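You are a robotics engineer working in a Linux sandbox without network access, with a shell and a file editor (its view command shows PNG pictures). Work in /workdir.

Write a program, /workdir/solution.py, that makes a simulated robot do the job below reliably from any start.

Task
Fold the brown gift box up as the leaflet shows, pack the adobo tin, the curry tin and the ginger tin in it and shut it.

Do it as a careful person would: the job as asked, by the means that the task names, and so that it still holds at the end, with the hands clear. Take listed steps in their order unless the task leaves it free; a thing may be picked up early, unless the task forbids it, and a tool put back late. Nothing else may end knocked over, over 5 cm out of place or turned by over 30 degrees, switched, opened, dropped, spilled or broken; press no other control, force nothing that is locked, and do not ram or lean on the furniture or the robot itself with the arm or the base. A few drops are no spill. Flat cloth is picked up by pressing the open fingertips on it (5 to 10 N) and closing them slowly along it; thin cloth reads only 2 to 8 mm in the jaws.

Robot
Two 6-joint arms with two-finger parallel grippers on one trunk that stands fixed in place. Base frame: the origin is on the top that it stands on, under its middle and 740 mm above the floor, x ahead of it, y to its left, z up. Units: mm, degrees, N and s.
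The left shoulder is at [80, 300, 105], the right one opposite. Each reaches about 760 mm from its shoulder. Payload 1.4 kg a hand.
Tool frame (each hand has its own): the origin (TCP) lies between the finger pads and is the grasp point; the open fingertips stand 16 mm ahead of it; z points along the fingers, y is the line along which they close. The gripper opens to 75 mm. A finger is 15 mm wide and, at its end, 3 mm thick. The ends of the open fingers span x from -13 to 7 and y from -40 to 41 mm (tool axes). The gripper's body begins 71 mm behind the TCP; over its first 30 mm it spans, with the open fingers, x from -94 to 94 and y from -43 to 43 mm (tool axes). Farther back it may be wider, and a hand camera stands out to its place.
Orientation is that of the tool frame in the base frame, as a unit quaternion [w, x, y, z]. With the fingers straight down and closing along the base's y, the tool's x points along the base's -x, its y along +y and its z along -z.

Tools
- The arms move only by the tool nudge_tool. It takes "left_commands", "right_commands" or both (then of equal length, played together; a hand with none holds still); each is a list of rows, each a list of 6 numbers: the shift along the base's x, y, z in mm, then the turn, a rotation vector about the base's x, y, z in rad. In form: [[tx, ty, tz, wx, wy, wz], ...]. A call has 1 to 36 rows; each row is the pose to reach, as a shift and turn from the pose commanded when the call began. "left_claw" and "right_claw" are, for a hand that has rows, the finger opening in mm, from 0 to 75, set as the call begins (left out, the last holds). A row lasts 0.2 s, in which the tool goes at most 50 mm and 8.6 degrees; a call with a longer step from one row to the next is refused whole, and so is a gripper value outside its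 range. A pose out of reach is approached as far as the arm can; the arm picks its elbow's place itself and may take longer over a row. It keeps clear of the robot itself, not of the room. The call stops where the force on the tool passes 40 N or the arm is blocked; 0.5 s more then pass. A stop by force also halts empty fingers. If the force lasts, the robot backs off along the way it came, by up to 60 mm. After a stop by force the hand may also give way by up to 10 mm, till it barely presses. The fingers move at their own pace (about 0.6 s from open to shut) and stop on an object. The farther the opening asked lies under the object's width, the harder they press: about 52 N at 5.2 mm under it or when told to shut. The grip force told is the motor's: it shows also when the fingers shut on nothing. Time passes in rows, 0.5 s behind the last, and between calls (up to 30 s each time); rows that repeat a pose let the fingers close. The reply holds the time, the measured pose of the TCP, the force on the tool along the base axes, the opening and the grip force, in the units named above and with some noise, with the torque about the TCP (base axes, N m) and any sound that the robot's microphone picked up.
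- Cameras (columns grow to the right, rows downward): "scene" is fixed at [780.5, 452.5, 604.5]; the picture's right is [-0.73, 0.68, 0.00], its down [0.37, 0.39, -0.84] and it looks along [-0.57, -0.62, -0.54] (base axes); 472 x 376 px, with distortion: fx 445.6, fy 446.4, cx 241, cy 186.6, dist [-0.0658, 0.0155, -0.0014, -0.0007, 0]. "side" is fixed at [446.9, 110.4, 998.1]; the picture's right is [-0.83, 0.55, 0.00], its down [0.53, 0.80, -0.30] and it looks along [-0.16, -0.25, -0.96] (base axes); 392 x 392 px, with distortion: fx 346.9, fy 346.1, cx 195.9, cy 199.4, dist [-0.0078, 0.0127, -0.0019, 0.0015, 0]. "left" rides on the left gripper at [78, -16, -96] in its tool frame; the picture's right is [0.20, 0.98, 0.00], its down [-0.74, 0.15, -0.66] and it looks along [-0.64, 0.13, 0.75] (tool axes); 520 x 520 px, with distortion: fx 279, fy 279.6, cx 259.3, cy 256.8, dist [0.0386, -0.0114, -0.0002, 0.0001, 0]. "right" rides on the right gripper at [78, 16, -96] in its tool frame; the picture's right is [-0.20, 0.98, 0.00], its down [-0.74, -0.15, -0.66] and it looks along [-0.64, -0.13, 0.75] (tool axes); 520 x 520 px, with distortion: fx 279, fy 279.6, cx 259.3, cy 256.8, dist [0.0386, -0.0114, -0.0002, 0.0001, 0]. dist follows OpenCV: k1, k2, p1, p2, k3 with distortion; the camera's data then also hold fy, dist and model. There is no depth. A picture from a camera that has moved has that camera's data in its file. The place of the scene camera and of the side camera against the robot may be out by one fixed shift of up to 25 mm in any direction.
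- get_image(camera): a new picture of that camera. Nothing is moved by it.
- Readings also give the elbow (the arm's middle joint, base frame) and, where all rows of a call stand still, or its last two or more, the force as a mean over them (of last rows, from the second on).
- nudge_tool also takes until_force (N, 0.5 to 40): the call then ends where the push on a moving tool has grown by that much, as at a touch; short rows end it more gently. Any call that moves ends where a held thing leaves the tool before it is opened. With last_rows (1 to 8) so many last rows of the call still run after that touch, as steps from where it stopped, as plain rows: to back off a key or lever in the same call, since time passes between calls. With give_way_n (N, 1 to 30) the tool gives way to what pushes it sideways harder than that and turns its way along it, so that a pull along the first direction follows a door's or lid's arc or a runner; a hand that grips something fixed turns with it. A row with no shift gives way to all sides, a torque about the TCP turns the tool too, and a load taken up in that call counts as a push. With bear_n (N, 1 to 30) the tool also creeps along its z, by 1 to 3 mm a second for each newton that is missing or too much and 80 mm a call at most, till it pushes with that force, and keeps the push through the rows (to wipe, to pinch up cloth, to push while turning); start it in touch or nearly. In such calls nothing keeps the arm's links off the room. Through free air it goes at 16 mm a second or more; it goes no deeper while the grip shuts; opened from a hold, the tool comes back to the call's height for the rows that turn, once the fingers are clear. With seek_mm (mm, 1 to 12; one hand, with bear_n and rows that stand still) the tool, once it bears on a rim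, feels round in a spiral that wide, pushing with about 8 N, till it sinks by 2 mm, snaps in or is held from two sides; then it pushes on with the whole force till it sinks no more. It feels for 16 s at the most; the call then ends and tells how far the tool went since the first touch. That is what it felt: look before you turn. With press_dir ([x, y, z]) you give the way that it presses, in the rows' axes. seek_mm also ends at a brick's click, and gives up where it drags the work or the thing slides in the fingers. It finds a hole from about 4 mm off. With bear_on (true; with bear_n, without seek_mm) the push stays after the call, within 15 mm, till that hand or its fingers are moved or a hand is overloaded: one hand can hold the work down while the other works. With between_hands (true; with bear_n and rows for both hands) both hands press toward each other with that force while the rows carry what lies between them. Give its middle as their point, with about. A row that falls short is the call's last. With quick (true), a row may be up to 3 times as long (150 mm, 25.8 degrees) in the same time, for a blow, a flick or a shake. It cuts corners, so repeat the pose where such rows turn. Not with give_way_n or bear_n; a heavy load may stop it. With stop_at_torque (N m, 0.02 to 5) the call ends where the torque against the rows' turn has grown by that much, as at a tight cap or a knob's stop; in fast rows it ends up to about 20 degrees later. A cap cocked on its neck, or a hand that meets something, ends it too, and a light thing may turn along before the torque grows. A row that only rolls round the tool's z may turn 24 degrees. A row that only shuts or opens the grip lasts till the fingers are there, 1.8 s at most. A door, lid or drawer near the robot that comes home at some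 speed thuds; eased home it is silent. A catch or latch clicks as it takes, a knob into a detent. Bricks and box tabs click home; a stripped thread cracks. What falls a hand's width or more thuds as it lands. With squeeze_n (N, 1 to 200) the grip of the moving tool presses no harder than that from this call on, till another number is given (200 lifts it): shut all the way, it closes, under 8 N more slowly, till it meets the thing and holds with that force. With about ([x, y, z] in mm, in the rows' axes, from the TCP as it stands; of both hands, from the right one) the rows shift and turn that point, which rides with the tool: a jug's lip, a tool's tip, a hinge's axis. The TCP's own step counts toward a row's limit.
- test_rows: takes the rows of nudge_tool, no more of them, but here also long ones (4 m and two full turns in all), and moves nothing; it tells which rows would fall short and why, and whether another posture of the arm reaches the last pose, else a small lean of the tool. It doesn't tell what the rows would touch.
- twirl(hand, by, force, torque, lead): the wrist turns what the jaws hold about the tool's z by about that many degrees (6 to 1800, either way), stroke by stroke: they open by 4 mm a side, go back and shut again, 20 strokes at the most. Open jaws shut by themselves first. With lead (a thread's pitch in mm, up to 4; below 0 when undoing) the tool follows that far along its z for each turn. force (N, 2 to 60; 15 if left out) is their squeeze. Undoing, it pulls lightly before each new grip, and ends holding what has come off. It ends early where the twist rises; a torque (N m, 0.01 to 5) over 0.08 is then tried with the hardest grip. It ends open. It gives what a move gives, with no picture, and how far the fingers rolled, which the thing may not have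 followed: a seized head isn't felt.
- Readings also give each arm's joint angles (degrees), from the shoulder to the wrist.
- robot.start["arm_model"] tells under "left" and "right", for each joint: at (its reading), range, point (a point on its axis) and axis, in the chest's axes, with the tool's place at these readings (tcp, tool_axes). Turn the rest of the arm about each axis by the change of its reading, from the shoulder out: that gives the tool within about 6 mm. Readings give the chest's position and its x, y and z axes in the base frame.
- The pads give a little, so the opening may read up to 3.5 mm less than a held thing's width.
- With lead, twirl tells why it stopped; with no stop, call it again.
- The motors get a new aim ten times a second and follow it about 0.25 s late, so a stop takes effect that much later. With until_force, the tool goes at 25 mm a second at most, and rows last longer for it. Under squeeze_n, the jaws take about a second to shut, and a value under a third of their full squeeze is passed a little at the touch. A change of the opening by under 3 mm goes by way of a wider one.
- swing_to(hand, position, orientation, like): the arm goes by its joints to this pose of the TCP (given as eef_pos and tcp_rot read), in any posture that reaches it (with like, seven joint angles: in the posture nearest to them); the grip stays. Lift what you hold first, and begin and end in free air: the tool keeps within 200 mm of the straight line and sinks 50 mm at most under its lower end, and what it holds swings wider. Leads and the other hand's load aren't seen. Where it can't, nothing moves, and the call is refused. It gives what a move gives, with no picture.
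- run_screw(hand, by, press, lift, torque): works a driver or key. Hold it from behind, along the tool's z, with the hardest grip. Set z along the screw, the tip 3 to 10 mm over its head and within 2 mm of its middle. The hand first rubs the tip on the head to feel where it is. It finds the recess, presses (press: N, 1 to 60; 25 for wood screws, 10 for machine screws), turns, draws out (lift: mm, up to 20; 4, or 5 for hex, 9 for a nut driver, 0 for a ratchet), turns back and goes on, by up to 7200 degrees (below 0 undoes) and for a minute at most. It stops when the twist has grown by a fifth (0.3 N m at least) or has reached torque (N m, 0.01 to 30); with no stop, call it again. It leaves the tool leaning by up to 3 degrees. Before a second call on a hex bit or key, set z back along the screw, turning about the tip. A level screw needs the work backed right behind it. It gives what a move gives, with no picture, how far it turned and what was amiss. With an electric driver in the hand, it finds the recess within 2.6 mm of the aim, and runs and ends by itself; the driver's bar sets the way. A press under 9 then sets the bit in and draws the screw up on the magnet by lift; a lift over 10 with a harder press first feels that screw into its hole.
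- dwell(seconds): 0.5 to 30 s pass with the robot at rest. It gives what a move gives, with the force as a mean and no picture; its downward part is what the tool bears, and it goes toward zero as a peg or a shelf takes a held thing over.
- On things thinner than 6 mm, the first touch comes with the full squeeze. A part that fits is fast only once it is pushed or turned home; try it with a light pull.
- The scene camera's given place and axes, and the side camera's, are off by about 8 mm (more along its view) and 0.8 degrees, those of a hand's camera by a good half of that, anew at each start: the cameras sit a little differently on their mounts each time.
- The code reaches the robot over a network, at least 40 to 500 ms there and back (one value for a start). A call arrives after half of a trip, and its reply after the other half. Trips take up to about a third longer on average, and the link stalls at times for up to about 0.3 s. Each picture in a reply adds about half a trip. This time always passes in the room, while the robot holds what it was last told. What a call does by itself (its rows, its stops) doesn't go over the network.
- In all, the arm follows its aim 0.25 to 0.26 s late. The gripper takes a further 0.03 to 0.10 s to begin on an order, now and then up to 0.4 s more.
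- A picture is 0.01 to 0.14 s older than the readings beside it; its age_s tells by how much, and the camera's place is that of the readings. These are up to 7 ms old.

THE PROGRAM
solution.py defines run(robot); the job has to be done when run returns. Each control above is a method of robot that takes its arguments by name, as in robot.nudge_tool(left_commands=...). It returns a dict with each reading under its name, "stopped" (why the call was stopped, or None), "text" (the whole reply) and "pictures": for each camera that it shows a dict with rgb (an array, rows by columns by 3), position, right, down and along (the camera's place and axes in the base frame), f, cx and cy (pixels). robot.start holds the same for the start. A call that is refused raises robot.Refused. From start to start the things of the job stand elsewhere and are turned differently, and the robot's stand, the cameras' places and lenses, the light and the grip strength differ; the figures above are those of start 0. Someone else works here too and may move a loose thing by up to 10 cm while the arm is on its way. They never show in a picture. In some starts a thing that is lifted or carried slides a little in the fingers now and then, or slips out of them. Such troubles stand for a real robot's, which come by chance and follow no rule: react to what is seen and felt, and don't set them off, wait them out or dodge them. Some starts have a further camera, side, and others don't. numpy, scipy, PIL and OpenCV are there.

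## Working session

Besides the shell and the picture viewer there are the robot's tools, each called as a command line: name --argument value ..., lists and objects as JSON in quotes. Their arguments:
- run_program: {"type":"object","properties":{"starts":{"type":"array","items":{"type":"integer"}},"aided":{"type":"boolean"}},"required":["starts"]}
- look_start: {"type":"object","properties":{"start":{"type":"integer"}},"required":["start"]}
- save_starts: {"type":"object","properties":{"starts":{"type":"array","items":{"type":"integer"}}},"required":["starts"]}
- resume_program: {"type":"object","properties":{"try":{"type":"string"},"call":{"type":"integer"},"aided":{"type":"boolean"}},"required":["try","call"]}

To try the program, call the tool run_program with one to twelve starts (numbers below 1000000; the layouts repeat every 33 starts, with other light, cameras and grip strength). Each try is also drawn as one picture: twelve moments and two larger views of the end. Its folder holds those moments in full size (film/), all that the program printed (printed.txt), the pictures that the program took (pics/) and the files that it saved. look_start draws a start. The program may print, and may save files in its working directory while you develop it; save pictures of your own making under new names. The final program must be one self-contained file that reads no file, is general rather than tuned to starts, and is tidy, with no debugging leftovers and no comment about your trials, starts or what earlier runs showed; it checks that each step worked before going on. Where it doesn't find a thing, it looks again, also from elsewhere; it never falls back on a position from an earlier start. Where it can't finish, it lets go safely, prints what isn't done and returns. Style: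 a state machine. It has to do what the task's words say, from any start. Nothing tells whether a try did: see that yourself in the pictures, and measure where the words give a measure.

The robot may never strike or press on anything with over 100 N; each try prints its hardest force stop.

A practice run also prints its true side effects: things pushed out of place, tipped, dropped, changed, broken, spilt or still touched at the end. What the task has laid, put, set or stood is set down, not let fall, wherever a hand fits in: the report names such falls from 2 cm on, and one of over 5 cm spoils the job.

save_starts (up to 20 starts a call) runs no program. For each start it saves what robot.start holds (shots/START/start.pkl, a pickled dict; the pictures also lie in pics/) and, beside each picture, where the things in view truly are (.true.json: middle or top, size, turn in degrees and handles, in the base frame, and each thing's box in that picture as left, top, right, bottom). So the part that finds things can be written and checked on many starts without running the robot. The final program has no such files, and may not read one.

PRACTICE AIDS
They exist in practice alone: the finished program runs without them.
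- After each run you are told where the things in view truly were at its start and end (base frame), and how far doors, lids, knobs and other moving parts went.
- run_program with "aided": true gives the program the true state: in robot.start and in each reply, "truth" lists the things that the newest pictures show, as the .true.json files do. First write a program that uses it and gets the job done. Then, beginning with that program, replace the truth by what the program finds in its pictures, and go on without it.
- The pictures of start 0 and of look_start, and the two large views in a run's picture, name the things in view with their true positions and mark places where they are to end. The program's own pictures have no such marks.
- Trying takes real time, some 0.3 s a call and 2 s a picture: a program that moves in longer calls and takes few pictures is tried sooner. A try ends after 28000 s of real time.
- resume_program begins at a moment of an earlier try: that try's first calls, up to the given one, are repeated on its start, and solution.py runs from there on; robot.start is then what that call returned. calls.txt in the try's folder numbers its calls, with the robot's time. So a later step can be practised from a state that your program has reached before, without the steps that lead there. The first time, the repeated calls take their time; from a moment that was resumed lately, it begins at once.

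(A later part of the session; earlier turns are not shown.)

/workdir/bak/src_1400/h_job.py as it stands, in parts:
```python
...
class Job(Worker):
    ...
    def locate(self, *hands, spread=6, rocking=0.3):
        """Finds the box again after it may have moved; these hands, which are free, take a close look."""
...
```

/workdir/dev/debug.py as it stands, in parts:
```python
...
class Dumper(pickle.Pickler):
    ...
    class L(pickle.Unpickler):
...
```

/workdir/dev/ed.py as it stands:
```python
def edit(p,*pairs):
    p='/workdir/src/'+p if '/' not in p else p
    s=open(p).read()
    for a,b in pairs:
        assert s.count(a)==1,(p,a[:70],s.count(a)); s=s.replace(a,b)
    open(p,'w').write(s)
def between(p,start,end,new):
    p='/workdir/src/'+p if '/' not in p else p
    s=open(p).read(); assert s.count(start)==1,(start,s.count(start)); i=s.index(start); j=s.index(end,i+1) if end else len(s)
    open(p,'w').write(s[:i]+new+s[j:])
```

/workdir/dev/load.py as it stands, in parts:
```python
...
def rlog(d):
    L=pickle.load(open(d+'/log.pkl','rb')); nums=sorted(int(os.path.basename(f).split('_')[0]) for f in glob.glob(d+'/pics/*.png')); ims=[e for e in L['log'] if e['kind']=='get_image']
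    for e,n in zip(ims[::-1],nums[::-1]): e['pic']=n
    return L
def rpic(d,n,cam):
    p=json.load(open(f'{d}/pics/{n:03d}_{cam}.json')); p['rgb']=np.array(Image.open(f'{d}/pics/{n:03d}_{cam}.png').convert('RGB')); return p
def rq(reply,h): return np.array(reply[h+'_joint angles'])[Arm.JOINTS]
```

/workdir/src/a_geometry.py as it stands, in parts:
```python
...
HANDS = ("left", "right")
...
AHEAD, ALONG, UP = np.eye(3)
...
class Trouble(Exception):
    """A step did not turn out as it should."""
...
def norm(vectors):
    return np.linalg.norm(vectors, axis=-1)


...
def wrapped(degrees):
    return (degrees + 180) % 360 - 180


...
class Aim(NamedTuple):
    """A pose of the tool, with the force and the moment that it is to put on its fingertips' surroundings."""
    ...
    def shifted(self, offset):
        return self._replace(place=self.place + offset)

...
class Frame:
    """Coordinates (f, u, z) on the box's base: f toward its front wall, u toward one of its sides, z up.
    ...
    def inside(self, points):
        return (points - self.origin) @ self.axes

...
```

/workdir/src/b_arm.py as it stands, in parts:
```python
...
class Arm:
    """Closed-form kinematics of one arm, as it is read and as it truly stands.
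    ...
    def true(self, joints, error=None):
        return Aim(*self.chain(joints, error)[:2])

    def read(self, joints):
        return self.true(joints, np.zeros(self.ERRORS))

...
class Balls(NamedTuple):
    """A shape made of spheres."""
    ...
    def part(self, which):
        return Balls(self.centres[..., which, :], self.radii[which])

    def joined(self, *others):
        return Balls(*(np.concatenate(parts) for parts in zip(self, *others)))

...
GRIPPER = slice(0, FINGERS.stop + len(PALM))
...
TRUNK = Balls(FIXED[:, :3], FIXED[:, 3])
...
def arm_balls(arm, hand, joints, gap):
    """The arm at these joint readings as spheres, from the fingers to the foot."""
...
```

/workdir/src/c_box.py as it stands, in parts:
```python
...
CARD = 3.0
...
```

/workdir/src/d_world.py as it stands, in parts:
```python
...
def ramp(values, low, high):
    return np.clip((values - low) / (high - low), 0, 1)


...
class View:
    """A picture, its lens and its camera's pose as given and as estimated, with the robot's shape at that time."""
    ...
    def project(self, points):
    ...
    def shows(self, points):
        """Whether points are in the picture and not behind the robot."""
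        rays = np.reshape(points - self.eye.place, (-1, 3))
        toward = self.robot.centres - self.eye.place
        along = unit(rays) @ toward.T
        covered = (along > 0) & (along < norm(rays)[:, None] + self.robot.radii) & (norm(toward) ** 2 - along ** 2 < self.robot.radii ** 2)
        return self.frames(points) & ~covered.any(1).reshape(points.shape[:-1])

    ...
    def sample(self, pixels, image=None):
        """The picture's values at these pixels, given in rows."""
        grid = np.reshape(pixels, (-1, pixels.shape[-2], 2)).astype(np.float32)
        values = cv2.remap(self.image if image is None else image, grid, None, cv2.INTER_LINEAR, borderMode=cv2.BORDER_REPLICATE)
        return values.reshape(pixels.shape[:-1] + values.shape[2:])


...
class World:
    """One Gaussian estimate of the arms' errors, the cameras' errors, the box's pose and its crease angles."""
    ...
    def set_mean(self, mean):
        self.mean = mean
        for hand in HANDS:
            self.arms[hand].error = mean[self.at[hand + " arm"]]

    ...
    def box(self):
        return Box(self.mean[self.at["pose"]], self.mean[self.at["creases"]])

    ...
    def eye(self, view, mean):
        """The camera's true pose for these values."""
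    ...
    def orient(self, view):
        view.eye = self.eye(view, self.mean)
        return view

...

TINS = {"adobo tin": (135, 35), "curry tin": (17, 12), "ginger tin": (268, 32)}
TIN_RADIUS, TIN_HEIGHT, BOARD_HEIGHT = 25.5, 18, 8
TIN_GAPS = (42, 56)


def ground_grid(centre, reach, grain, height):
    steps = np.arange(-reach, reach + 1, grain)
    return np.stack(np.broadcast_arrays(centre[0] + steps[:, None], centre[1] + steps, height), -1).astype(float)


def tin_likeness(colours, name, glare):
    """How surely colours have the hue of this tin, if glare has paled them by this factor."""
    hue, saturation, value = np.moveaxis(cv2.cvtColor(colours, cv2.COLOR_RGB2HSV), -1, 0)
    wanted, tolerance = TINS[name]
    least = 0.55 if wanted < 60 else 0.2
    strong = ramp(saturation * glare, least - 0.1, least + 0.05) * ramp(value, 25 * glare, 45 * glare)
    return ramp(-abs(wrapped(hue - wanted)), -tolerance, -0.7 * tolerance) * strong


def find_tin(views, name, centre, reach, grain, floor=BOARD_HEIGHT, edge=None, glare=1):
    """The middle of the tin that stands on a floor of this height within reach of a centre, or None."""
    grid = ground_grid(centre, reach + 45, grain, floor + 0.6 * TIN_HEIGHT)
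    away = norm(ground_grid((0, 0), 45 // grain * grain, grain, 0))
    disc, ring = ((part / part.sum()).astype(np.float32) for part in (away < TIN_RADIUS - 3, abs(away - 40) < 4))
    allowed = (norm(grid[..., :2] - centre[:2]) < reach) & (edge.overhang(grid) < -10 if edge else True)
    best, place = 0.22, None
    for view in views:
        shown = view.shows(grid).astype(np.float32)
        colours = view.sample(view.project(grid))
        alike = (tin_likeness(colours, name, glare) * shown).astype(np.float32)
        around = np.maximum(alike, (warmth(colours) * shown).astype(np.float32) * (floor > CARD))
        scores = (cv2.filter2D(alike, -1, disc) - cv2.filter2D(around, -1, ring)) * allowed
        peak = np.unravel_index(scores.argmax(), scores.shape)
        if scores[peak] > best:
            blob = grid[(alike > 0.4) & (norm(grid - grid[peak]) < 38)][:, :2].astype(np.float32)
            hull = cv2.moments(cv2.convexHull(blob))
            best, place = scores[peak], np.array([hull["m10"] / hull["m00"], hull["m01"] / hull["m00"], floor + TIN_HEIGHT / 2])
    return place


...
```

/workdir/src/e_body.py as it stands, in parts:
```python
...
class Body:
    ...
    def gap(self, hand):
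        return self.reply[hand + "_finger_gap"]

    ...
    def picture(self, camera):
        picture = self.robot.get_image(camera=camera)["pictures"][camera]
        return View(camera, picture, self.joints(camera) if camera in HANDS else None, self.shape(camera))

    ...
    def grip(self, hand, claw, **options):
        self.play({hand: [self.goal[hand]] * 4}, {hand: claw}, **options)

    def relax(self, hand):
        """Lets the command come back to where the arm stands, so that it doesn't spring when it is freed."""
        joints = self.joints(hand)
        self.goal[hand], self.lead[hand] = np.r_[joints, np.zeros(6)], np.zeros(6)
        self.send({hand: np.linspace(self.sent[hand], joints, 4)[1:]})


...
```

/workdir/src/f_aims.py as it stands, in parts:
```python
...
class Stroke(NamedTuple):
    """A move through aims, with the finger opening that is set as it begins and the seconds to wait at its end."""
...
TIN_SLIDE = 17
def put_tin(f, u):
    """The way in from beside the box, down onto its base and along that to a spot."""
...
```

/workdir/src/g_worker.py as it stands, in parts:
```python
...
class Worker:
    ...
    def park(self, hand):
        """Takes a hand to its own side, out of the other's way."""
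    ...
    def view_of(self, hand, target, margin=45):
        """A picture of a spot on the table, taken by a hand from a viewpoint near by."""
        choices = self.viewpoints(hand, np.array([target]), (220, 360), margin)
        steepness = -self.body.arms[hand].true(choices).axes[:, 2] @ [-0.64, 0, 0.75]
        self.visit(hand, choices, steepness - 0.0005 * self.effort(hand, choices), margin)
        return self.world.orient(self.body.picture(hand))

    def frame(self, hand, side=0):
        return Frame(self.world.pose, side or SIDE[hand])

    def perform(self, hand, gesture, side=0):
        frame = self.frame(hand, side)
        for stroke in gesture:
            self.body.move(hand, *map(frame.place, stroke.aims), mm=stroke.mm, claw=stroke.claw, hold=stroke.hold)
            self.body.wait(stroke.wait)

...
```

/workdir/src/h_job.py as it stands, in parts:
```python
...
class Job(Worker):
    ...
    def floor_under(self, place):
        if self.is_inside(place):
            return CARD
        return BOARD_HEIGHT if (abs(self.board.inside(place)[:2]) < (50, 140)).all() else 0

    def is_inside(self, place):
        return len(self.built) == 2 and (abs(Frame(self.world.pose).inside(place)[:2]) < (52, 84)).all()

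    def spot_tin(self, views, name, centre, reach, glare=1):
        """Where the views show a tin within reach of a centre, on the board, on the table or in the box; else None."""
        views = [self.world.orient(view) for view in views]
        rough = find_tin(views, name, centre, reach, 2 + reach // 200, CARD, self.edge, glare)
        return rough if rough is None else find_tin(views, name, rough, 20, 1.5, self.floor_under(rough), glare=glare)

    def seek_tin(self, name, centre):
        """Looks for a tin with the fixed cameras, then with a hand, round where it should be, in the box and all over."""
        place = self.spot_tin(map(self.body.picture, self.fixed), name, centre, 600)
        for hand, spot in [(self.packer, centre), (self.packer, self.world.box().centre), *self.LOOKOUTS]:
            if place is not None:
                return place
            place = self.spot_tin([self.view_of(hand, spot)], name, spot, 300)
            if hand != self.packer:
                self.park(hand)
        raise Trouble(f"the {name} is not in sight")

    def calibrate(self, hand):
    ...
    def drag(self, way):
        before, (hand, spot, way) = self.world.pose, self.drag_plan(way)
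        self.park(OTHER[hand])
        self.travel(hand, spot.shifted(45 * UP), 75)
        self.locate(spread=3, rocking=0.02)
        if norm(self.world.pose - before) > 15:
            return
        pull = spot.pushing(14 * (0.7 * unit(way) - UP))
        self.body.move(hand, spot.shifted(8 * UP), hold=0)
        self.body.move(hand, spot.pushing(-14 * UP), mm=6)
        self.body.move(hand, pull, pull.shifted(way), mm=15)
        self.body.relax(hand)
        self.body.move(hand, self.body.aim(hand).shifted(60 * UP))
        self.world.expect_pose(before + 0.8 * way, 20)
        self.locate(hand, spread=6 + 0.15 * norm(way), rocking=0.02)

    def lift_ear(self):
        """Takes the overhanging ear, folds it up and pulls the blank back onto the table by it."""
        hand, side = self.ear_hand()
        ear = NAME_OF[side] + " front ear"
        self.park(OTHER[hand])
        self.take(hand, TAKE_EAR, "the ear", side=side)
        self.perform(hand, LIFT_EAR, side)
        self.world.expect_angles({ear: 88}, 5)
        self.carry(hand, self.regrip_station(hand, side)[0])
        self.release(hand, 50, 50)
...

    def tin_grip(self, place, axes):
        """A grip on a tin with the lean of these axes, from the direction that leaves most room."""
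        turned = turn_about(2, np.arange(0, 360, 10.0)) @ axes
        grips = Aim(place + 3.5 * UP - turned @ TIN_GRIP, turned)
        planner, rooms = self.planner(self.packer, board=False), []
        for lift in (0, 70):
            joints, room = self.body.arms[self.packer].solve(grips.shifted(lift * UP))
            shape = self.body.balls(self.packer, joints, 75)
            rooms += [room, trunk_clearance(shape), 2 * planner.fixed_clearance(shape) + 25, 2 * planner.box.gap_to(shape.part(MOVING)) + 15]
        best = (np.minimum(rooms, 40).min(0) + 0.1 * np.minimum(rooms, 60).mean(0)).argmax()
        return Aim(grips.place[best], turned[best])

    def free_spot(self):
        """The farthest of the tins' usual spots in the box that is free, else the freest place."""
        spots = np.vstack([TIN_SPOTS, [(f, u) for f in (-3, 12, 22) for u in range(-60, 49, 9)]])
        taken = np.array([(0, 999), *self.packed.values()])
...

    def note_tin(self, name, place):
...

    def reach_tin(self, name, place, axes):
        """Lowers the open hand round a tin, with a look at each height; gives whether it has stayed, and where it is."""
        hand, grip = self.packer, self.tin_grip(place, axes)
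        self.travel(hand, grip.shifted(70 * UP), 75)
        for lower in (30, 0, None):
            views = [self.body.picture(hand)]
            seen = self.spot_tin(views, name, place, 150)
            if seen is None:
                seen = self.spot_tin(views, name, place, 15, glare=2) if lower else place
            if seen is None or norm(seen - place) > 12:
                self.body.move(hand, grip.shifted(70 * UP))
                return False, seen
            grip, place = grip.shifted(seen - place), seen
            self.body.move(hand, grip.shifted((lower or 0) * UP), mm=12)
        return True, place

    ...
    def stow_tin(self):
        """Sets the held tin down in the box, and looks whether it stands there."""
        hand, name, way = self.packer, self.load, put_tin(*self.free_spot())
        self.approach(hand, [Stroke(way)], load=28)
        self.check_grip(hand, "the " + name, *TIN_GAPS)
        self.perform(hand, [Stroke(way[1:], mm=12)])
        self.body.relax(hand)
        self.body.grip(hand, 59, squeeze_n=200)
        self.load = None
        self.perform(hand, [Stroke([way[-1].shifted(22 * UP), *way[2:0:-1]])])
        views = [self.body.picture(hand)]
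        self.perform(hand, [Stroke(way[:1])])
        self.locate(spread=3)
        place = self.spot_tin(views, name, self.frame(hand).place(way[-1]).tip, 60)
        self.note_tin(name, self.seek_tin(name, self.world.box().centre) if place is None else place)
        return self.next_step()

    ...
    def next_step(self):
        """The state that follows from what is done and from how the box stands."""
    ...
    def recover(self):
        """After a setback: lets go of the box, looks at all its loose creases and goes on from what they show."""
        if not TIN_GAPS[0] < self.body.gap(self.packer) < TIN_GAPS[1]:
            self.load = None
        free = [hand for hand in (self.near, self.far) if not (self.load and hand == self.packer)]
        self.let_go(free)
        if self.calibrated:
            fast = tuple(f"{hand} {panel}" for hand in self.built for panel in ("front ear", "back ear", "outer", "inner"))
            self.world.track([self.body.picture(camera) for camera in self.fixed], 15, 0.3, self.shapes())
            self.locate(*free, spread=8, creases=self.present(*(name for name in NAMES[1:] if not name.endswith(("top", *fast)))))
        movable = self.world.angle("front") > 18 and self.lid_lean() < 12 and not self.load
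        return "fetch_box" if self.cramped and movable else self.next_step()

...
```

```bash
cd /workdir && cat > tmp/q6.py <<'E'
exec(open('dev/load.py').read())
import re
data=[]
for d in sorted(sum((glob.glob(f'runs/{int(r):03d}_*') for r in sys.argv[1:]),[])):
    try: L=rlog(d)
    except Exception: continue
    S=L['start']; st=[(int(a),b) for a,b in re.findall(r'== (\d+) (\w+)',open(d+'/notes.txt').read())]
    arms={h:Arm(S['arm_model'][h],np.array(S['chest position'])) for h in HANDS}; w=World(arms); last=S; TT={}
    for e in L['log']:
        if e['kind']!='get_image': last=e['reply']
        TT.update({t['name']:t for t in e['reply'].get('truth') or []})
        sts=[b for a,b in st if a<e['n']]
        if e['kind']=='get_image' and sts and sts[-1]=='stow_tin' and last['left_finger_gap']>55 and 'pic' in e:
            cam=e['args']['camera']
            if cam=='right': continue
            w.set_mean(e['mean']); q={h:rq(last,h) for h in HANDS}
            balls=TRUNK.joined(*[arm_balls(arms[h],h,q[h],59).part(GRIPPER if h==cam else slice(None)) for h in HANDS])
            v=w.orient(View(cam,rpic(d,e['pic'],cam),q.get(cam),balls))
            tins={n:np.array(TT[n]['centre']) for n in TINS if n in TT}
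            data.append((d[5:],e['n'],cam,v,w.pose.copy(),tins,arms['left'].true(q['left']).tip))
out=[]
for d,n,cam,v,pose,tins,tip in data:
    out.append(dict(d=d,n=n,cam=cam,image=v.image.astype(np.float16),eye=(v.eye.place,v.eye.axes),matrix=v.matrix,dist=v.dist,robot=(v.robot.centres,v.robot.radii),pose=pose,tins=tins,tip=tip))
pickle.dump(out,open('tmp/inbox.pkl','wb')); print(len(out))
E
python3 tmp/q6.py 92 93 94 95 96; ls runs | tail -50 | tr '\n' ' '
```

```text
228
090_start0 090_start24 090_start3 090_start9 091_start1 091_start12 091_start13 091_start16 091_start2 091_start22 091_start27 091_start31 091_start4 091_start7 092_start2 092_start5 093_start1 093_start16 093_start2 093_start29 093_start31 093_start7 094_start0 094_start1 094_start16 094_start2 094_start24 094_start29 094_start31 094_start7 095_start0 095_start1 095_start12 095_start2 095_start24 095_start29 095_start31 095_start7 096_start33 096_start34 096_start36 096_start39 096_start45 096_start46 096_start47 096_start50 096_start53 096_start55 096_start63 096_start64 
```

```bash
cd /workdir && cat > tmp/q7.py <<'E'
exec(open('dev/load.py').read())
D=pickle.load(open('tmp/inbox.pkl','rb'))
def mk(e):
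    v=View.__new__(View); v.camera=e['cam']; v.image=e['image'].astype(np.float32); v.eye=Aim(*e['eye']); v.matrix=e['matrix']; v.dist=e['dist']; v.robot=Balls(*e['robot']); return v
rows={}
for e in D:
    if e['cam']=='scene': continue
    v=mk(e)
    for n,c in e['tins'].items():
        if not (abs(Frame(e['pose']).inside(c)[:2])<(52,84)).all(): continue
        if e['cam']=='left' and norm(c[:2]-e['tip'][:2])>45: continue
        r=find_tin([v],n,c,40,2,CARD)
        cc=r if r is not None else c
        g=ground_grid(cc,12,2,20).reshape(-1,3); ok=v.shows(g)
        if ok.mean()<0.7: continue
        col=v.sample(v.project(g[ok])[None]).reshape(-1,1,3); hsv=np.median(cv2.cvtColor(col,cv2.COLOR_RGB2HSV).reshape(-1,3),0)*[1,100,1]
        rows.setdefault((n,e['cam']),[]).append((e['d'],r is not None,hsv,np.median(col[:,0],0)))
for k,r in rows.items():
    print(k,len(r),'found',sum(x[1] for x in r),'hsv pct',np.percentile([x[2] for x in r],[0,10,50,90,100],axis=0).T.round().astype(int).tolist())
    for x in r:
        if not x[1]: print('    miss',x[0],x[2].round(),x[3].round())
E
python3 tmp/q7.py
```

```text
('adobo tin', 'left') 20 found 18 hsv pct [[90, 103, 125, 137, 142], [26, 30, 36, 43, 52], [23, 40, 66, 90, 103]]
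    miss 096_start53 [108.  52.  32.] [19. 32. 16.]
    miss 096_start64 [90. 43. 23.] [17. 23. 13.]
('adobo tin', 'side') 75 found 66 hsv pct [[83, 103, 119, 130, 136], [22, 26, 31, 34, 45], [32, 50, 78, 101, 120]]
    miss 094_start31 [105.  32.  50.] [37. 50. 33.]
    miss 096_start45 [93. 36. 51.] [40. 51. 32.]
    miss 096_start45 [92. 37. 46.] [37. 46. 29.]
    miss 096_start45 [94. 37. 45.] [36. 45. 28.]
    miss 096_start47 [103.  37.  50.] [37. 50. 32.]
    miss 096_start47 [100.  36.  48.] [37. 48. 31.]
    miss 096_start47 [99. 34. 50.] [38. 50. 33.]
    miss 096_start64 [84. 45. 32.] [27. 32. 18.]
    miss 096_start64 [83. 43. 32.] [27. 32. 18.]
('curry tin', 'left') 28 found 28 hsv pct [[17, 18, 20, 21, 22], [56, 70, 75, 87, 94], [96, 102, 132, 173, 188]]
('curry tin', 'side') 47 found 47 hsv pct [[19, 20, 22, 23, 24], [59, 64, 70, 75, 78], [94, 114, 146, 180, 201]]
('ginger tin', 'left') 23 found 23 hsv pct [[256, 259, 262, 264, 265], [34, 38, 53, 58, 64], [50, 60, 81, 111, 118]]
('ginger tin', 'side') 23 found 22 hsv pct [[262, 264, 268, 272, 285], [27, 28, 33, 35, 40], [56, 73, 91, 116, 130]]
    miss 096_start47 [285.  30.  56.] [56. 46. 48.]
```

```bash
cd /workdir && cat > tmp/e1.py <<'E'
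exec(open('dev/ed.py').read())
edit('d_world.py',
('''TIN_GAPS = (42, 56)
''','''TIN_GAPS = (42, 56)


class Light(NamedTuple):
    """The factors on red, green and blue and on the saturation that make up for the light on a tin."""
    gains: tuple = (1, 1, 1)
    saturation: float = 1


PLAIN, GLARE, BOX_SHADE = Light(), Light((0.5, 0.5, 0.5), 2), Light((1.5, 1.9, 2.5))
'''),
('''def tin_likeness(colours, name, glare):
    """How surely colours have the hue of this tin, if glare has paled them by this factor."""
    hue, saturation, value = np.moveaxis(cv2.cvtColor(colours, cv2.COLOR_RGB2HSV), -1, 0)''',
'''def tin_likeness(colours, name, light):
    """How surely colours have the hue of this tin in this light."""
    hue, saturation, value = np.moveaxis(cv2.cvtColor(colours * np.float32(light.gains), cv2.COLOR_RGB2HSV), -1, 0)'''),
('ramp(saturation * glare, least - 0.1, least + 0.05) * ramp(value, 25 * glare, 45 * glare)','ramp(saturation * light.saturation, least - 0.1, least + 0.05) * ramp(value, 25, 45)'),
('edge=None, glare=1):','edge=None, light=PLAIN):'),
('tin_likeness(colours, name, glare) * shown','tin_likeness(colours, name, light) * shown'))
E
python3 tmp/e1.py; cat > tmp/q8.py <<'E'
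exec(open('dev/load.py').read())
D=pickle.load(open('tmp/inbox.pkl','rb'))
def mk(e):
    v=View.__new__(View); v.camera=e['cam']; v.image=e['image'].astype(np.float32); v.eye=Aim(*e['eye']); v.matrix=e['matrix']; v.dist=e['dist']; v.robot=Balls(*e['robot']); return v
from collections import Counter
for light in (PLAIN,BOX_SHADE,Light((1.3,1.6,2.0)),Light((1.5,2.0,3.0))):
  C=Counter(); errs={}
  for e in D:
    v=mk(e)
    for n,c in e['tins'].items():
        inside=(abs(Frame(e['pose']).inside(c)[:2])<(52,84)).all()
        if e['cam']=='left' and norm(c[:2]-e['tip'][:2])<45 and not inside: continue
        r=find_tin([v],n,np.r_[e['pose'][:2],0],85,2,CARD,None,light)
        k='none' if r is None else 'ok' if norm(r[:2]-c[:2])<25 else 'FALSE'
        C[(n[:3],e['cam'],'in' if inside else 'out',k)]+=1
        if k=='FALSE' and light==BOX_SHADE: print('   ',e['d'],e['n'],e['cam'],n,r,c)
  print(light); print('  ',' '.join(f"{'/'.join(k)}={v}" for k,v in sorted(C.items()) if k[2:]!=('out','none')))
E
python3 tmp/q8.py
```

```text
Light(gains=(1, 1, 1), saturation=1)
   ado/left/in/none=12 ado/left/in/ok=66 ado/scene/in/none=30 ado/scene/in/ok=45 ado/side/in/none=9 ado/side/in/ok=66 cur/left/in/ok=47 cur/left/out/FALSE=1 cur/scene/in/FALSE=2 cur/scene/in/none=11 cur/scene/in/ok=34 cur/scene/out/FALSE=1 cur/side/in/ok=47 gin/left/in/ok=23 gin/scene/in/none=14 gin/scene/in/ok=9 gin/side/in/none=1 gin/side/in/ok=22
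    095_start2 350 scene adobo tin [ 332.1 -162.6   12. ] [ 309. -152.   12.]
Light(gains=(1.5, 1.9, 2.5), saturation=1)
   ado/left/in/none=7 ado/left/in/ok=71 ado/scene/in/FALSE=1 ado/scene/in/none=36 ado/scene/in/ok=38 ado/side/in/none=19 ado/side/in/ok=56 cur/left/in/none=2 cur/left/in/ok=45 cur/scene/in/none=25 cur/scene/in/ok=22 cur/side/in/none=6 cur/side/in/ok=41 gin/left/in/ok=23 gin/scene/in/none=10 gin/scene/in/ok=13 gin/side/in/none=1 gin/side/in/ok=22
Light(gains=(1.3, 1.6, 2.0), saturation=1)
   ado/left/in/none=5 ado/left/in/ok=73 ado/scene/in/none=26 ado/scene/in/ok=49 ado/side/in/none=7 ado/side/in/ok=68 cur/left/in/none=1 cur/left/in/ok=46 cur/scene/in/none=22 cur/scene/in/ok=25 cur/side/in/none=4 cur/side/in/ok=43 gin/left/in/ok=23 gin/scene/in/none=9 gin/scene/in/ok=14 gin/side/in/none=1 gin/side/in/ok=22
Light(gains=(1.5, 2.0, 3.0), saturation=1)
   ado/left/in/none=15 ado/left/in/ok=63 ado/scene/in/none=59 ado/scene/in/ok=16 ado/side/in/none=58 ado/side/in/ok=17 cur/left/in/none=3 cur/left/in/ok=44 cur/scene/in/none=32 cur/scene/in/ok=15 cur/side/in/none=24 cur/side/in/ok=23 gin/left/in/FALSE=4 gin/left/in/none=2 gin/left/in/ok=17 gin/scene/in/none=13 gin/scene/in/ok=10 gin/side/in/none=4 gin/side/in/ok=19
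```

```bash
cd /workdir && cat > tmp/q8.py <<'E'
exec(open('dev/load.py').read())
D=pickle.load(open('tmp/inbox.pkl','rb'))
def mk(e):
    v=View.__new__(View); v.camera=e['cam']; v.image=e['image'].astype(np.float32); v.eye=Aim(*e['eye']); v.matrix=e['matrix']; v.dist=e['dist']; v.robot=Balls(*e['robot']); return v
from collections import Counter
for light in (Light((1.3,1.6,2.0)),Light((1.7,2.0,2.5)),Light((2,2.3,2.9)),Light((2,2.4,2.9))):
  C=Counter(); errs={}
  for e in D:
    if e['cam']=='scene': continue
    v=mk(e)
    for n,c in e['tins'].items():
        inside=(abs(Frame(e['pose']).inside(c)[:2])<(52,84)).all()
        if e['cam']=='left' and (norm(c[:2]-e['tip'][:2])<45)!=inside: continue
        r=find_tin([v],n,np.r_[e['pose'][:2],0],85,2,CARD,None)
        if r is None: r=find_tin([v],n,np.r_[e['pose'][:2],0],85,2,CARD,None,light)
        k='none' if r is None else 'ok' if norm(r[:2]-c[:2])<25 else 'FALSE'
        C[(n[:3],e['cam'],'in' if inside else 'out',k)]+=1
        if k=='FALSE' or (k=='none' and inside): print('   ',e['d'],e['n'],e['cam'],n,r,c)
  print(light); print('  ',' '.join(f"{'/'.join(k)}={v}" for k,v in sorted(C.items()) if k[2:]!=('out','none')))
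E
python3 tmp/q8.py
```

```text
    096_start55 304 left curry tin [ 265.5 -231.9   12. ] [228. 107.  17.]
    096_start64 303 left adobo tin None [336.  19.  12.]
Light(gains=(1.3, 1.6, 2.0), saturation=1)
   ado/left/in/none=1 ado/left/in/ok=19 ado/side/in/ok=75 cur/left/in/ok=28 cur/left/out/FALSE=1 cur/side/in/ok=47 gin/left/in/ok=23 gin/side/in/ok=23
    096_start55 304 left curry tin [ 265.5 -231.9   12. ] [228. 107.  17.]
Light(gains=(1.7, 2.0, 2.5), saturation=1)
   ado/left/in/ok=20 ado/side/in/ok=75 cur/left/in/ok=28 cur/left/out/FALSE=1 cur/side/in/ok=47 gin/left/in/ok=23 gin/side/in/ok=23
    095_start2 307 left curry tin [ 275.7 -182.7   12. ] [198. 153.  17.]
    096_start53 292 left curry tin [386.8  -3.3  12. ] [119. 626.  17.]
    096_start55 304 left curry tin [ 265.5 -231.9   12. ] [228. 107.  17.]
    096_start64 305 side curry tin [369.9  -4.2  12. ] [156. 624.  17.]
    096_start64 307 side curry tin [370.6  -4.1  12. ] [156. 624.  17.]
    096_start64 310 left curry tin [385.8   0.6  12. ] [156. 624.  17.]
    096_start64 312 left curry tin [389.   -0.7  12. ] [156. 624.  17.]
Light(gains=(2, 2.3, 2.9), saturation=1)
   ado/left/in/ok=20 ado/side/in/ok=75 cur/left/in/ok=28 cur/left/out/FALSE=5 cur/side/in/ok=47 cur/side/out/FALSE=2 gin/left/in/ok=23 gin/side/in/ok=23
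    096_start55 304 left curry tin [ 265.5 -231.9   12. ] [228. 107.  17.]
    096_start64 305 side curry tin [368.1  -5.8  12. ] [156. 624.  17.]
    096_start64 307 side curry tin [370.1  -4.6  12. ] [156. 624.  17.]
Light(gains=(2, 2.4, 2.9), saturation=1)
   ado/left/in/ok=20 ado/side/in/ok=75 cur/left/in/ok=28 cur/left/out/FALSE=1 cur/side/in/ok=47 cur/side/out/FALSE=2 gin/left/in/ok=23 gin/side/in/ok=23
```

```bash
cd /workdir && cat > tmp/e1.py <<'E'
exec(open('dev/ed.py').read())
edit('d_world.py',
('Light((1.5, 1.9, 2.5))','Light((1.7, 2.0, 2.5))'),
('''TINS = {"adobo tin": (135, 35), "curry tin": (17, 12), "ginger tin": (268, 32)}
''','''class Colour(NamedTuple):
    """A hue, how far it may be off, and the least saturation and value."""
    hue: float
    tolerance: float
    saturation: float
    value: float


TINS = {"adobo tin": Colour(135, 35, 0.2, 35), "curry tin": Colour(17, 12, 0.55, 55), "ginger tin": Colour(268, 32, 0.2, 35)}
'''),
('''    wanted, tolerance = TINS[name]
    least = 0.55 if wanted < 60 else 0.2
    strong = ramp(saturation * light.saturation, least - 0.1, least + 0.05) * ramp(value, 25, 45)
    return ramp(-abs(wrapped(hue - wanted)), -tolerance, -0.7 * tolerance) * strong''',
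'''    wanted = TINS[name]
    strong = ramp(saturation * light.saturation - wanted.saturation, -0.1, 0.05) * ramp(value - wanted.value, -10, 10)
    return ramp(-abs(wrapped(hue - wanted.hue)) / wanted.tolerance, -1, -0.7) * strong'''))
edit('h_job.py',
('def spot_tin(self, views, name, centre, reach, glare=1):','def spot_tin(self, views, name, centre, reach, light=PLAIN):'),
('CARD, self.edge, glare)','CARD, self.edge, light)'),
('self.floor_under(rough), glare=glare)','self.floor_under(rough), light=light)'),
('place, 15, glare=2)','place, 15, GLARE)'),
('''    def seek_tin(self, name, centre):
        """Looks for a tin with the fixed cameras, then with a hand, round where it should be, in the box and all over."""
        place = self.spot_tin(map(self.body.picture, self.fixed), name, centre, 600)
        for hand, spot in [(self.packer, centre), (self.packer, self.world.box().centre), *self.LOOKOUTS]:
            if place is not None:
                return place
            place = self.spot_tin([self.view_of(hand, spot)], name, spot, 300)
            if hand != self.packer:
                self.park(hand)
        raise Trouble(f"the {name} is not in sight")
''','''    def spot_packed_tin(self, views, name):
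        """Where the views show a tin in the box, whose light is dim and brown; else None."""
        for light in (PLAIN, BOX_SHADE):
            place = self.spot_tin(views, name, self.world.box().centre, 75, light)
            if place is not None and self.is_inside(place):
                return place
        return None

    def sightings(self, name, centre):
        """Looks for a tin with the fixed cameras, then with a hand, round where it should be, in the box and all over."""
        place = self.spot_tin(map(self.body.picture, self.fixed), name, centre, 600)
        if place is not None and not self.is_inside(place):
            yield place
        yield self.spot_tin([self.view_of(self.packer, centre)], name, centre, 300)
        yield self.spot_packed_tin([self.view_of(self.packer, self.world.box().centre), *map(self.body.picture, self.fixed)], name)
        for hand, spot in self.LOOKOUTS:
            place = self.spot_tin([self.view_of(hand, spot)], name, spot, 300)
            if hand != self.packer:
                self.park(hand)
            yield place

    def seek_tin(self, name, centre):
        for place in self.sightings(name, centre):
            if place is not None:
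                return place
        raise Trouble(f"the {name} is not in sight")
'''),
('''        self.body.relax(hand)
        self.body.grip(hand, 59, squeeze_n=200)
        self.load = None
        self.perform(hand, [Stroke([way[-1].shifted(22 * UP), *way[2:0:-1]])])
        views = [self.body.picture(hand)]
        self.perform(hand, [Stroke(way[:1])])
        self.locate(spread=3)
        place = self.spot_tin(views, name, self.frame(hand).place(way[-1]).tip, 60)
        self.note_tin(name, self.seek_tin(name, self.world.box().centre) if place is None else place)
        return self.next_step()
''','''        self.body.relax(hand)
        if self.holds_tin():
            self.packed[name] = spot + (0, TIN_SLIDE)
        self.body.grip(hand, 59, squeeze_n=200)
        self.load = None
        self.perform(hand, [Stroke([way[-1].shifted(22 * UP), *way[2:0:-1]])])
        views = [self.body.picture(hand)]
        self.perform(hand, [Stroke(way[:1])])
        self.locate(spread=3)
        place = self.spot_packed_tin(views, name)
        if place is not None:
            self.note_tin(name, place)
        return self.next_step()
'''),
('''        """Sets the held tin down in the box, and looks whether it stands there."""
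        hand, name, way = self.packer, self.load, put_tin(*self.free_spot())
''','''        """Sets the held tin down in the box, feels whether it has come along and looks where it stands."""
        hand, name, spot = self.packer, self.load, self.free_spot()
        way = put_tin(*spot)
'''),
('''    def tin_grip(self, place, axes):''','''    def holds_tin(self):
        return TIN_GAPS[0] < self.body.gap(self.packer) < TIN_GAPS[1]

    def tin_grip(self, place, axes):'''),
('if not TIN_GAPS[0] < self.body.gap(self.packer) < TIN_GAPS[1]:','if not self.holds_tin():'),
)
E
python3 tmp/e1.py; sed -i 's/for light in (Light.*/for light in (BOX_SHADE,):/' tmp/q8.py; python3 tmp/q8.py; cat src/f_aims.py
```

```text
Light(gains=(1.7, 2.0, 2.5), saturation=1)
   ado/left/in/ok=20 ado/side/in/ok=75 cur/left/in/ok=28 cur/side/in/ok=47 gin/left/in/ok=23 gin/side/in/ok=23


# ----------------------------------------------------------------------------------------------------------- gestures
# All aims are given in the box's frame (f, u, z), for a hand that works from the box's +u side.

class Stroke(NamedTuple):
    """A move through aims, with the finger opening that is set as it begins and the seconds to wait at its end."""
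    aims: list
    claw: float = None
    mm: float = 25
    hold: int = 2
    wait: int = 0


def shutting(aim, mm=6):
    return Stroke([aim], claw=0, mm=mm, hold=4)


def aims_of(*gestures):
    return [aim for gesture in gestures for stroke in gesture for aim in stroke.aims]


def rising(degrees):
    """The direction that rises by this angle from +f, and beyond 90 degrees sinks toward -f."""
    return np.array([cosd(degrees), 0, sind(degrees)])


def poke(f, u, z, inward, backward=0, roll=0, force=(0, 0, 0), held=TIP):
    """Fingers from above, leaning inward and backward; their jaws close along u at roll 0 and along f at roll 90."""
    fingers = unit([-np.tan(np.radians(backward)), -np.tan(np.radians(inward)), -1])
    return Aim.of(np.array([f, u, z], float), fingers, np.cross([sind(roll), -cosd(roll), 0], fingers), force, held=held)


def ear_aim(ear, skew, wall=0, depth=38, height=30, offset=(0, 0, 0), force=(0, 0, 0), moment=(0, 0, 0)):
    """A grip on the front ear from its free end, with the ear and the front wall at these angles."""
    out = ALONG * cosd(ear) + rising(wall + 90) * sind(ear)
    point = np.array([64, 100, 2]) + rising(wall) * height + out * depth + offset
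    return Aim.of(point, rising(wall) * sind(skew) - out * cosd(skew), -rising(wall), force, moment, TCP)


DRAG_SPOTS = [Aim.of(np.array([f, u, 4.0]), -UP, camera) for u in (0, -60, 60) for f in (-15, -45) for camera in (ALONG, -ALONG)]
EAR_SPOT = np.array([50, 130, 0])
TAKE_EAR = [Stroke([ear_aim(45, 30, offset=(0, 45, 40))], claw=60),
            Stroke([ear_aim(45, 30, offset=(0, 45, -10)), ear_aim(45, 30, offset=(0, 0, -10))], mm=12),
            shutting(ear_aim(45, 30), 25)]
LIFT_EAR = [Stroke([ear_aim(70, 30, offset=(0, 0, 6)), ear_aim(90, 30, offset=(0, 0, 6))], mm=15)]
BEND_FRONT = [Stroke([ear_aim(85, -5, wall, 34, 26, force=(0, 0, -3), moment=(0, -0.5, 0)) for wall in (14, 30, 46, 62)], mm=15, hold=4)]


def take_raised_ear(angle):
    aim = ear_aim(max(angle, 45), -5, 0, 40, 26)
    return [Stroke([aim.backed(45)], claw=34), Stroke([aim], mm=12), shutting(ear_aim(80, -5, 0, 34, 26))]


def wall_aim(u, skew, camera, force=(0, 0, 0)):
    """A grip on the upright front wall from above."""
    return Aim.of(np.array([64, u, 36.0]), ALONG * sind(skew) - UP * cosd(skew), camera * ALONG, force)


HOLD_FRONT = wall_aim(60, -28, -1)
TURNING_GRIP = (35, 0)


def take_wall(angle, u, skew, camera):
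    """Straddles the front wall at its present angle and scoops it upright while the jaws shut."""
    aim = wall_aim(u, skew, camera)
    out = AHEAD * max(0, 64 * cosd(angle) - 25)
    return [Stroke([aim.shifted(out).backed(60)], claw=75),
            Stroke([aim.shifted(out + UP * max(-24, 64 * (sind(angle) - 1)))], mm=12),
            shutting(aim.pushing((0, 0, -3)))]


def lid_aim(wall, lid=0, along=100, u=66, skew=30, dip=0, above=0, held=TIP):
    """A grip on the lid from its free corner, over the wing, with the back wall and the lid at these angles."""
    out, normal = rising(180 - wall - lid), rising(90 - wall - lid)
    point = np.array([-64, u, 2]) + 65 * rising(180 - wall) + along * out + above * normal
    return Aim.of(point, -(ALONG * cosd(skew) + out * sind(skew)) * cosd(dip) - normal * sind(dip), -out, held=held)


def lower_finger(*place):
    return lid_aim(*place, held=TIP - 37.5 * ALONG)


WING_SPOT = np.array([-207, 180, 0])
TAKE_FLAT_LID = [Stroke([lower_finger(0, 0, 78, 185, 0, 35, 50)], claw=75),
                 Stroke([lower_finger(0, 0, 78, u, 0, 35, -16) for u in (180, 122)], mm=15),
                 Stroke([lower_finger(25, 10, 78, 118, 10, 15, -5), lower_finger(25, 10, 85, 110, 20, 5, -5),
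                         lower_finger(30, 12, 100, 65, 30, 0, -8)], mm=15),
                 shutting(lid_aim(33, 6), 8)]


def take_raised_lid(wall, lid):
    return [Stroke([lid_aim(wall, lid).backed(110)], claw=60), Stroke([lid_aim(wall, lid)]), shutting(lid_aim(wall, lid))]


def loaded_lid(grip, wall, down, ahead):
    """A grip on the lid with a force that acts on the back wall's top, so that the lid's own crease stays straight."""
    force, top = np.array([ahead, 0, -down]), np.array([-64, grip.tip[1], 2]) + 65 * rising(180 - wall)
    return grip.pushing(force, np.cross(top - grip.tip, force) / 1000)


def raise_lid(start):
    return [Stroke([loaded_lid(lid_aim(wall), wall, down, ahead) for wall, down, ahead in ((45, 1, 2), (70, 3, 3), (92, 9, 3))
                    if wall > min(start, 80)], mm=20)]


def crease_back(grip):
    """Swings a grip on the lid round the back wall's crease as far over as that goes, and back to upright."""
    start = math.degrees(math.atan2(-grip.axes[2, 0], grip.axes[0, 0]))

    def at(wall, down, ahead=0):
        return loaded_lid(grip.turned(turn(ALONG * (wall - start)), np.array([-64, 0, 2])), wall, down, ahead)
    return [Stroke([at(105, 10, 3), at(120, 10, 2), at(135, 10, 1), at(145, 11)], mm=15, wait=45),
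            Stroke([at(120, 7), at(100, 4), at(88, 2)], mm=20)]


def behind_ear(end, angle, radius):
    """The point (f, u) just outside the front (end 1) or back (end -1) ear of an upright wall."""
    return np.array([end * (64 - radius * sind(angle) + 4 * cosd(angle)), 100 + radius * cosd(angle) + 4 * sind(angle)])


def sweep_ears(inward, backward, start=0):
    """Pushes the back ear, which may be bent back to this angle, and the front ear round with the shut fingertips."""
    back = [poke(*behind_ear(-1, angle, radius) - (6, 0), 35, 57, max(lean, backward), -lean / 1.6, (cosd(angle), -1.3 * sind(angle), 0))
            for angle, radius, lean in ((0, 38, 0), (30, 42, 5), (60, 44, 15), (85, 44, 26), (115, 42, 38))]
    behind = min(-105, behind_ear(-1, start, 62)[0] - 16)
    front = [poke(*behind_ear(1, angle, 42), 28, inward, 0, 90, (-cosd(angle), -sind(angle), 0)) for angle in (0, 30, 60, 100)]
    return [Stroke([poke(behind - 5, 195, 70, 57, backward)], claw=0),
            Stroke([poke(behind - 7, 170, 40, 57, backward), poke(behind, 136, 35, 57, backward)]),
            Stroke(back, mm=12, hold=12),
            Stroke([poke(-10, 160, 50, 50, 10), poke(30, 165, 95, inward, 0, 90), poke(95, 142, 90, inward, 0, 90)]),
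            Stroke([poke(95, 138, 28, inward, 0, 90), *front], mm=15, hold=10),
            Stroke([poke(10, 155, 28, inward, 0, 90)])]


CREASE_EARS = [Stroke([poke(-4, 155, 25, 38, 0, 90)], claw=66),
               Stroke([poke(-4, u, 25, 38, 0, 90, (0, -push, 0)) for u, push in ((125, 0), (100, 3.5), (75, 3))], mm=12),
               Stroke([poke(-6, 55, 25, 35, 0, 90, (0, -1.5, 0))], claw=75, mm=8, hold=4, wait=25),
               Stroke([poke(0, 100, 25, 38, 0, 90), poke(0, 160, 35, 38, 0, 90)], claw=66)]
NUDGE_BACK = [Stroke([poke(-110, 170, 50, 60)], claw=0),
              Stroke([poke(-110, 90, 48, 60), poke(-75, 90, 48, 60), poke(-68, 90, 48, 60, force=(3, 0, 0))], mm=12),
              Stroke([poke(-95, 90, 48, 60), poke(-100, 170, 50, 60)], mm=12)]


def lift_side(backward):
    """Gets the shut fingertips under the side wall's free end, and raises the wall on them."""
    return [Stroke([poke(0, 265, 50, 45, backward)], claw=0),
            Stroke([poke(0, 265, 20, 48, backward), poke(0, 215, 20, 50, backward)], mm=15),
            Stroke([poke(0, 205, 45, 50, backward)], mm=10),
            Stroke([poke(0, u, z, inward, 20, force=(0, -push, lift)) for u, z, inward, push, lift in
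                    ((175, 75, 48, 0.7, 0.7), (145, 85, 42, 1.2, 0.5), (115, 95, 35, 1.7, 0))], mm=12)]


def over_top(angle, inward, gap, push=2.5):
    """The inner one of the open fingers pushes the inner wall round the wall's top."""
    return poke(0, 100 - 45 * sind(angle), 67 + 45 * cosd(angle), inward, 28, force=(0, -push * cosd(angle), -push * sind(angle)),
                held=TIP + gap / 2 * ALONG)


ROLL_SIDE = [Stroke([over_top(-8, 35, 60, 1.5)], claw=60, mm=10),
             Stroke([over_top(30, 28, 60), over_top(60, 18, 60), over_top(90, 10, 60)], mm=10),
             Stroke([over_top(120, 6, 50)], claw=50, mm=10, hold=0),
             Stroke([poke(0, 90, 30, 6, 28, force=(0, 0, -1))], claw=34, mm=10)]
RESUME_ROLL = [Stroke([poke(0, 125, 115, 35, 28, held=TIP + 30 * ALONG)], claw=60),
               Stroke([poke(0, u, 80, lean, 28, held=TIP + 30 * ALONG) for u, lean in ((110, 35), (60, 28))] + [over_top(90, 10, 60)], mm=10),
               *ROLL_SIDE[2:]]


def pinch_side(height):
    return [Stroke([poke(0, 100, height, 0, 28)], mm=10), Stroke([poke(0, 100, height, 0, 28)], claw=0, hold=6)]


SINK_SIDE = [Stroke([poke(0, 100, 26, 0, 28, force=(0, 0, -13))], mm=4, hold=3)]
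PRESS_SIDE = [Stroke([poke(15, 100, 90, 15, 25)]), Stroke([poke(5, 82, 80, 45, 20)], claw=0),
              Stroke([poke(0, 82, 55, 45, 20), poke(0, 82, 50, 45, 20, force=(0, 0, -13))], mm=6, hold=3),
              Stroke([poke(0, 82, 55, 45, 20), poke(10, 120, 120, 40, 20)])]
SIDE_GRIP = poke(17, 100, 25, 0, 25)
TAKE_SIDE = [Stroke([poke(45, 104, 95, 12, 25)], claw=45), Stroke([SIDE_GRIP]), shutting(SIDE_GRIP)]

TIN_GRIP = np.array([0, 0, 8.0])
TIN_SPOTS = np.array([(3, -60), (3, -8), (3, 43)], float)
TIN_SLIDE = 17


def put_tin(f, u):
    """The way in from beside the box, down onto its base and along that to a spot."""
    lean = np.interp(u, (-59, 45), (25, 12))

    def at(z, more=0, ahead=0, short=TIN_SLIDE, push=0):
        return poke(f + ahead, u + short + max(0, z - 30) * (32 - u) / 160, z, lean + more, 0, 90, (0, 0, -push), TIN_GRIP)
    gate = poke(45, 170 + 0.47 * (32 - u), 105, lean + 15, 0, 90, held=TIN_GRIP)
    return [gate, at(100, 12, 15 - f), at(55, 3), at(25), at(16), at(15, short=0), at(14, short=0, push=2)]


def on_lid(lid, along, u, hinge=-66):
    """A point of the lid, which leans forward from upright by this angle."""
    return np.array([hinge, u, 67]) + along * rising(90 - lid)


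def wing_aim(wing, lid, slant, along=80, depth=30, push=0):
    """A grip on the lid's wing from its free corner."""
    up, out = rising(90 - lid), ALONG * cosd(wing) + rising(-lid) * sind(wing)
    point = on_lid(lid, along, 92, np.interp(lid, (-5, 15), (-69, -66))) + out * depth
    return Aim.of(point, -out * cosd(slant) - up * sind(slant), out * sind(slant) - up * cosd(slant), (0, 0, -push))


def take_wing(lid, slant, wing=0):
    def before(along, depth, ahead):
        aim = wing_aim(max(wing, 25), lid, slant)
        return aim.shifted(wing_aim(wing, lid, slant, along, depth).tip + ahead * ramp(wing, 25, 0) * AHEAD - aim.tip)
    return [Stroke([before(95, 90, 12)], claw=70 if wing < 25 else 45), Stroke([before(80, 30, 8)], mm=15),
            shutting(wing_aim(max(wing, 22), lid, slant), 25)]


def shut_lid(start):
    """Sets the shut fingertips on the lid's outside, follows it round its crease and presses it home."""
    def at(lid, above=0, down=0):
        return poke(*on_lid(lid, 110, 45) + (2.5 + above) * rising(180 - lid), 48, -12, 75, (0, 0, -down))
    return [Stroke([at(start - 2, 28)], claw=0), Stroke([at(start), at(start + 1, down=1.5)], mm=12),
            Stroke([*(at(lid, down=2.5) for lid in np.linspace(start, 91, 6)[1:]), at(91, down=8)], mm=8, hold=10),
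            Stroke([at(86), at(76, 5), at(66, 25)], mm=12)]


STEADY = [Stroke([poke(-35, 125, 120, 25, 15)], claw=0), Stroke([poke(-35, 110, 76, 25, 15)]),
          Stroke([poke(-35, 96, 73, 25, 15), *(poke(-35, 97, 68, 25, 15, force=(0, 0, -push)) for push in (2, 11))], mm=6)]


def flap_aim(flap, lid, pull=0.0, moment=0.0, camera=1):
    """A grip on the tuck flap from its side, with the camera toward its free end (1) or toward the lid (-1)."""
    out, skew = rising(90 - lid - flap), 13 if camera > 0 else -18
    return Aim.of(on_lid(lid, 125.3, 76) + 38 * out, out * sind(skew) - ALONG * cosd(skew), camera * out,
                  pull * rising(180 - lid), (0, moment, 0))


def take_flap(lid, flap=0, camera=1):
    bent = max(flap, 19) if camera > 0 else flap
    aim = flap_aim(bent, lid, camera=camera)
    around = aim.shifted(flap_aim(flap, lid).tip - aim.tip)
    return [Stroke([around.shifted((0, 55, 8))], claw=40), Stroke([around.shifted((0, 0, 5))]),
            shutting(aim.shifted(flap_aim(bent, lid - 3 * (camera > 0)).tip - aim.tip))]


def lower_lid(start):
    """Holds the lid right down by its flap, lets it rise again and draws the fingers off the straightened flap."""
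    def at(lid, flap, down=0):
        return flap_aim(flap, lid, camera=-1).pushing(-down * UP)
    return [Stroke([*(at(lid, -13, 2.5) for lid in np.linspace(start, 78, 5)[1:]), at(87, -20, 3.2)], mm=10, wait=8),
            Stroke([at(80, -14, 1), at(72, 0), at(66, 10), at(66, 2)], mm=10),
            Stroke([at(66, 2)], claw=30), Stroke([at(66, 2).backed(55)])]


def tuck_flap(start=0):
    """Lifts the lid by its flap, bends the flap down, lowers it in behind the front wall and draws the fingers out."""
    return [Stroke([flap_aim(max(start, 28), 58, 1.4, 0.12), flap_aim(max(start, 50), 48, 2, 0.13)]),
            Stroke([flap_aim(flap, 48, 2, 0.03 + 0.002 * flap) for flap in np.linspace(max(start, 50), 108, 7)], hold=6),
            Stroke([flap_aim(108, 54, 1, 0.24), flap_aim(108, 60, 1, 0.24)], mm=8),
            Stroke([flap_aim(flap, lid, 0.3, 0.24) for flap, lid in ((107, 64), (106, 67), (104, 70))], mm=8),
            Stroke([flap_aim(95, 70, 0, 0.05)], mm=6),
            Stroke([flap_aim(95, 70)], claw=11),
            Stroke([flap_aim(95, 69).backed(25), flap_aim(95, 67).backed(60)], mm=8)]
```

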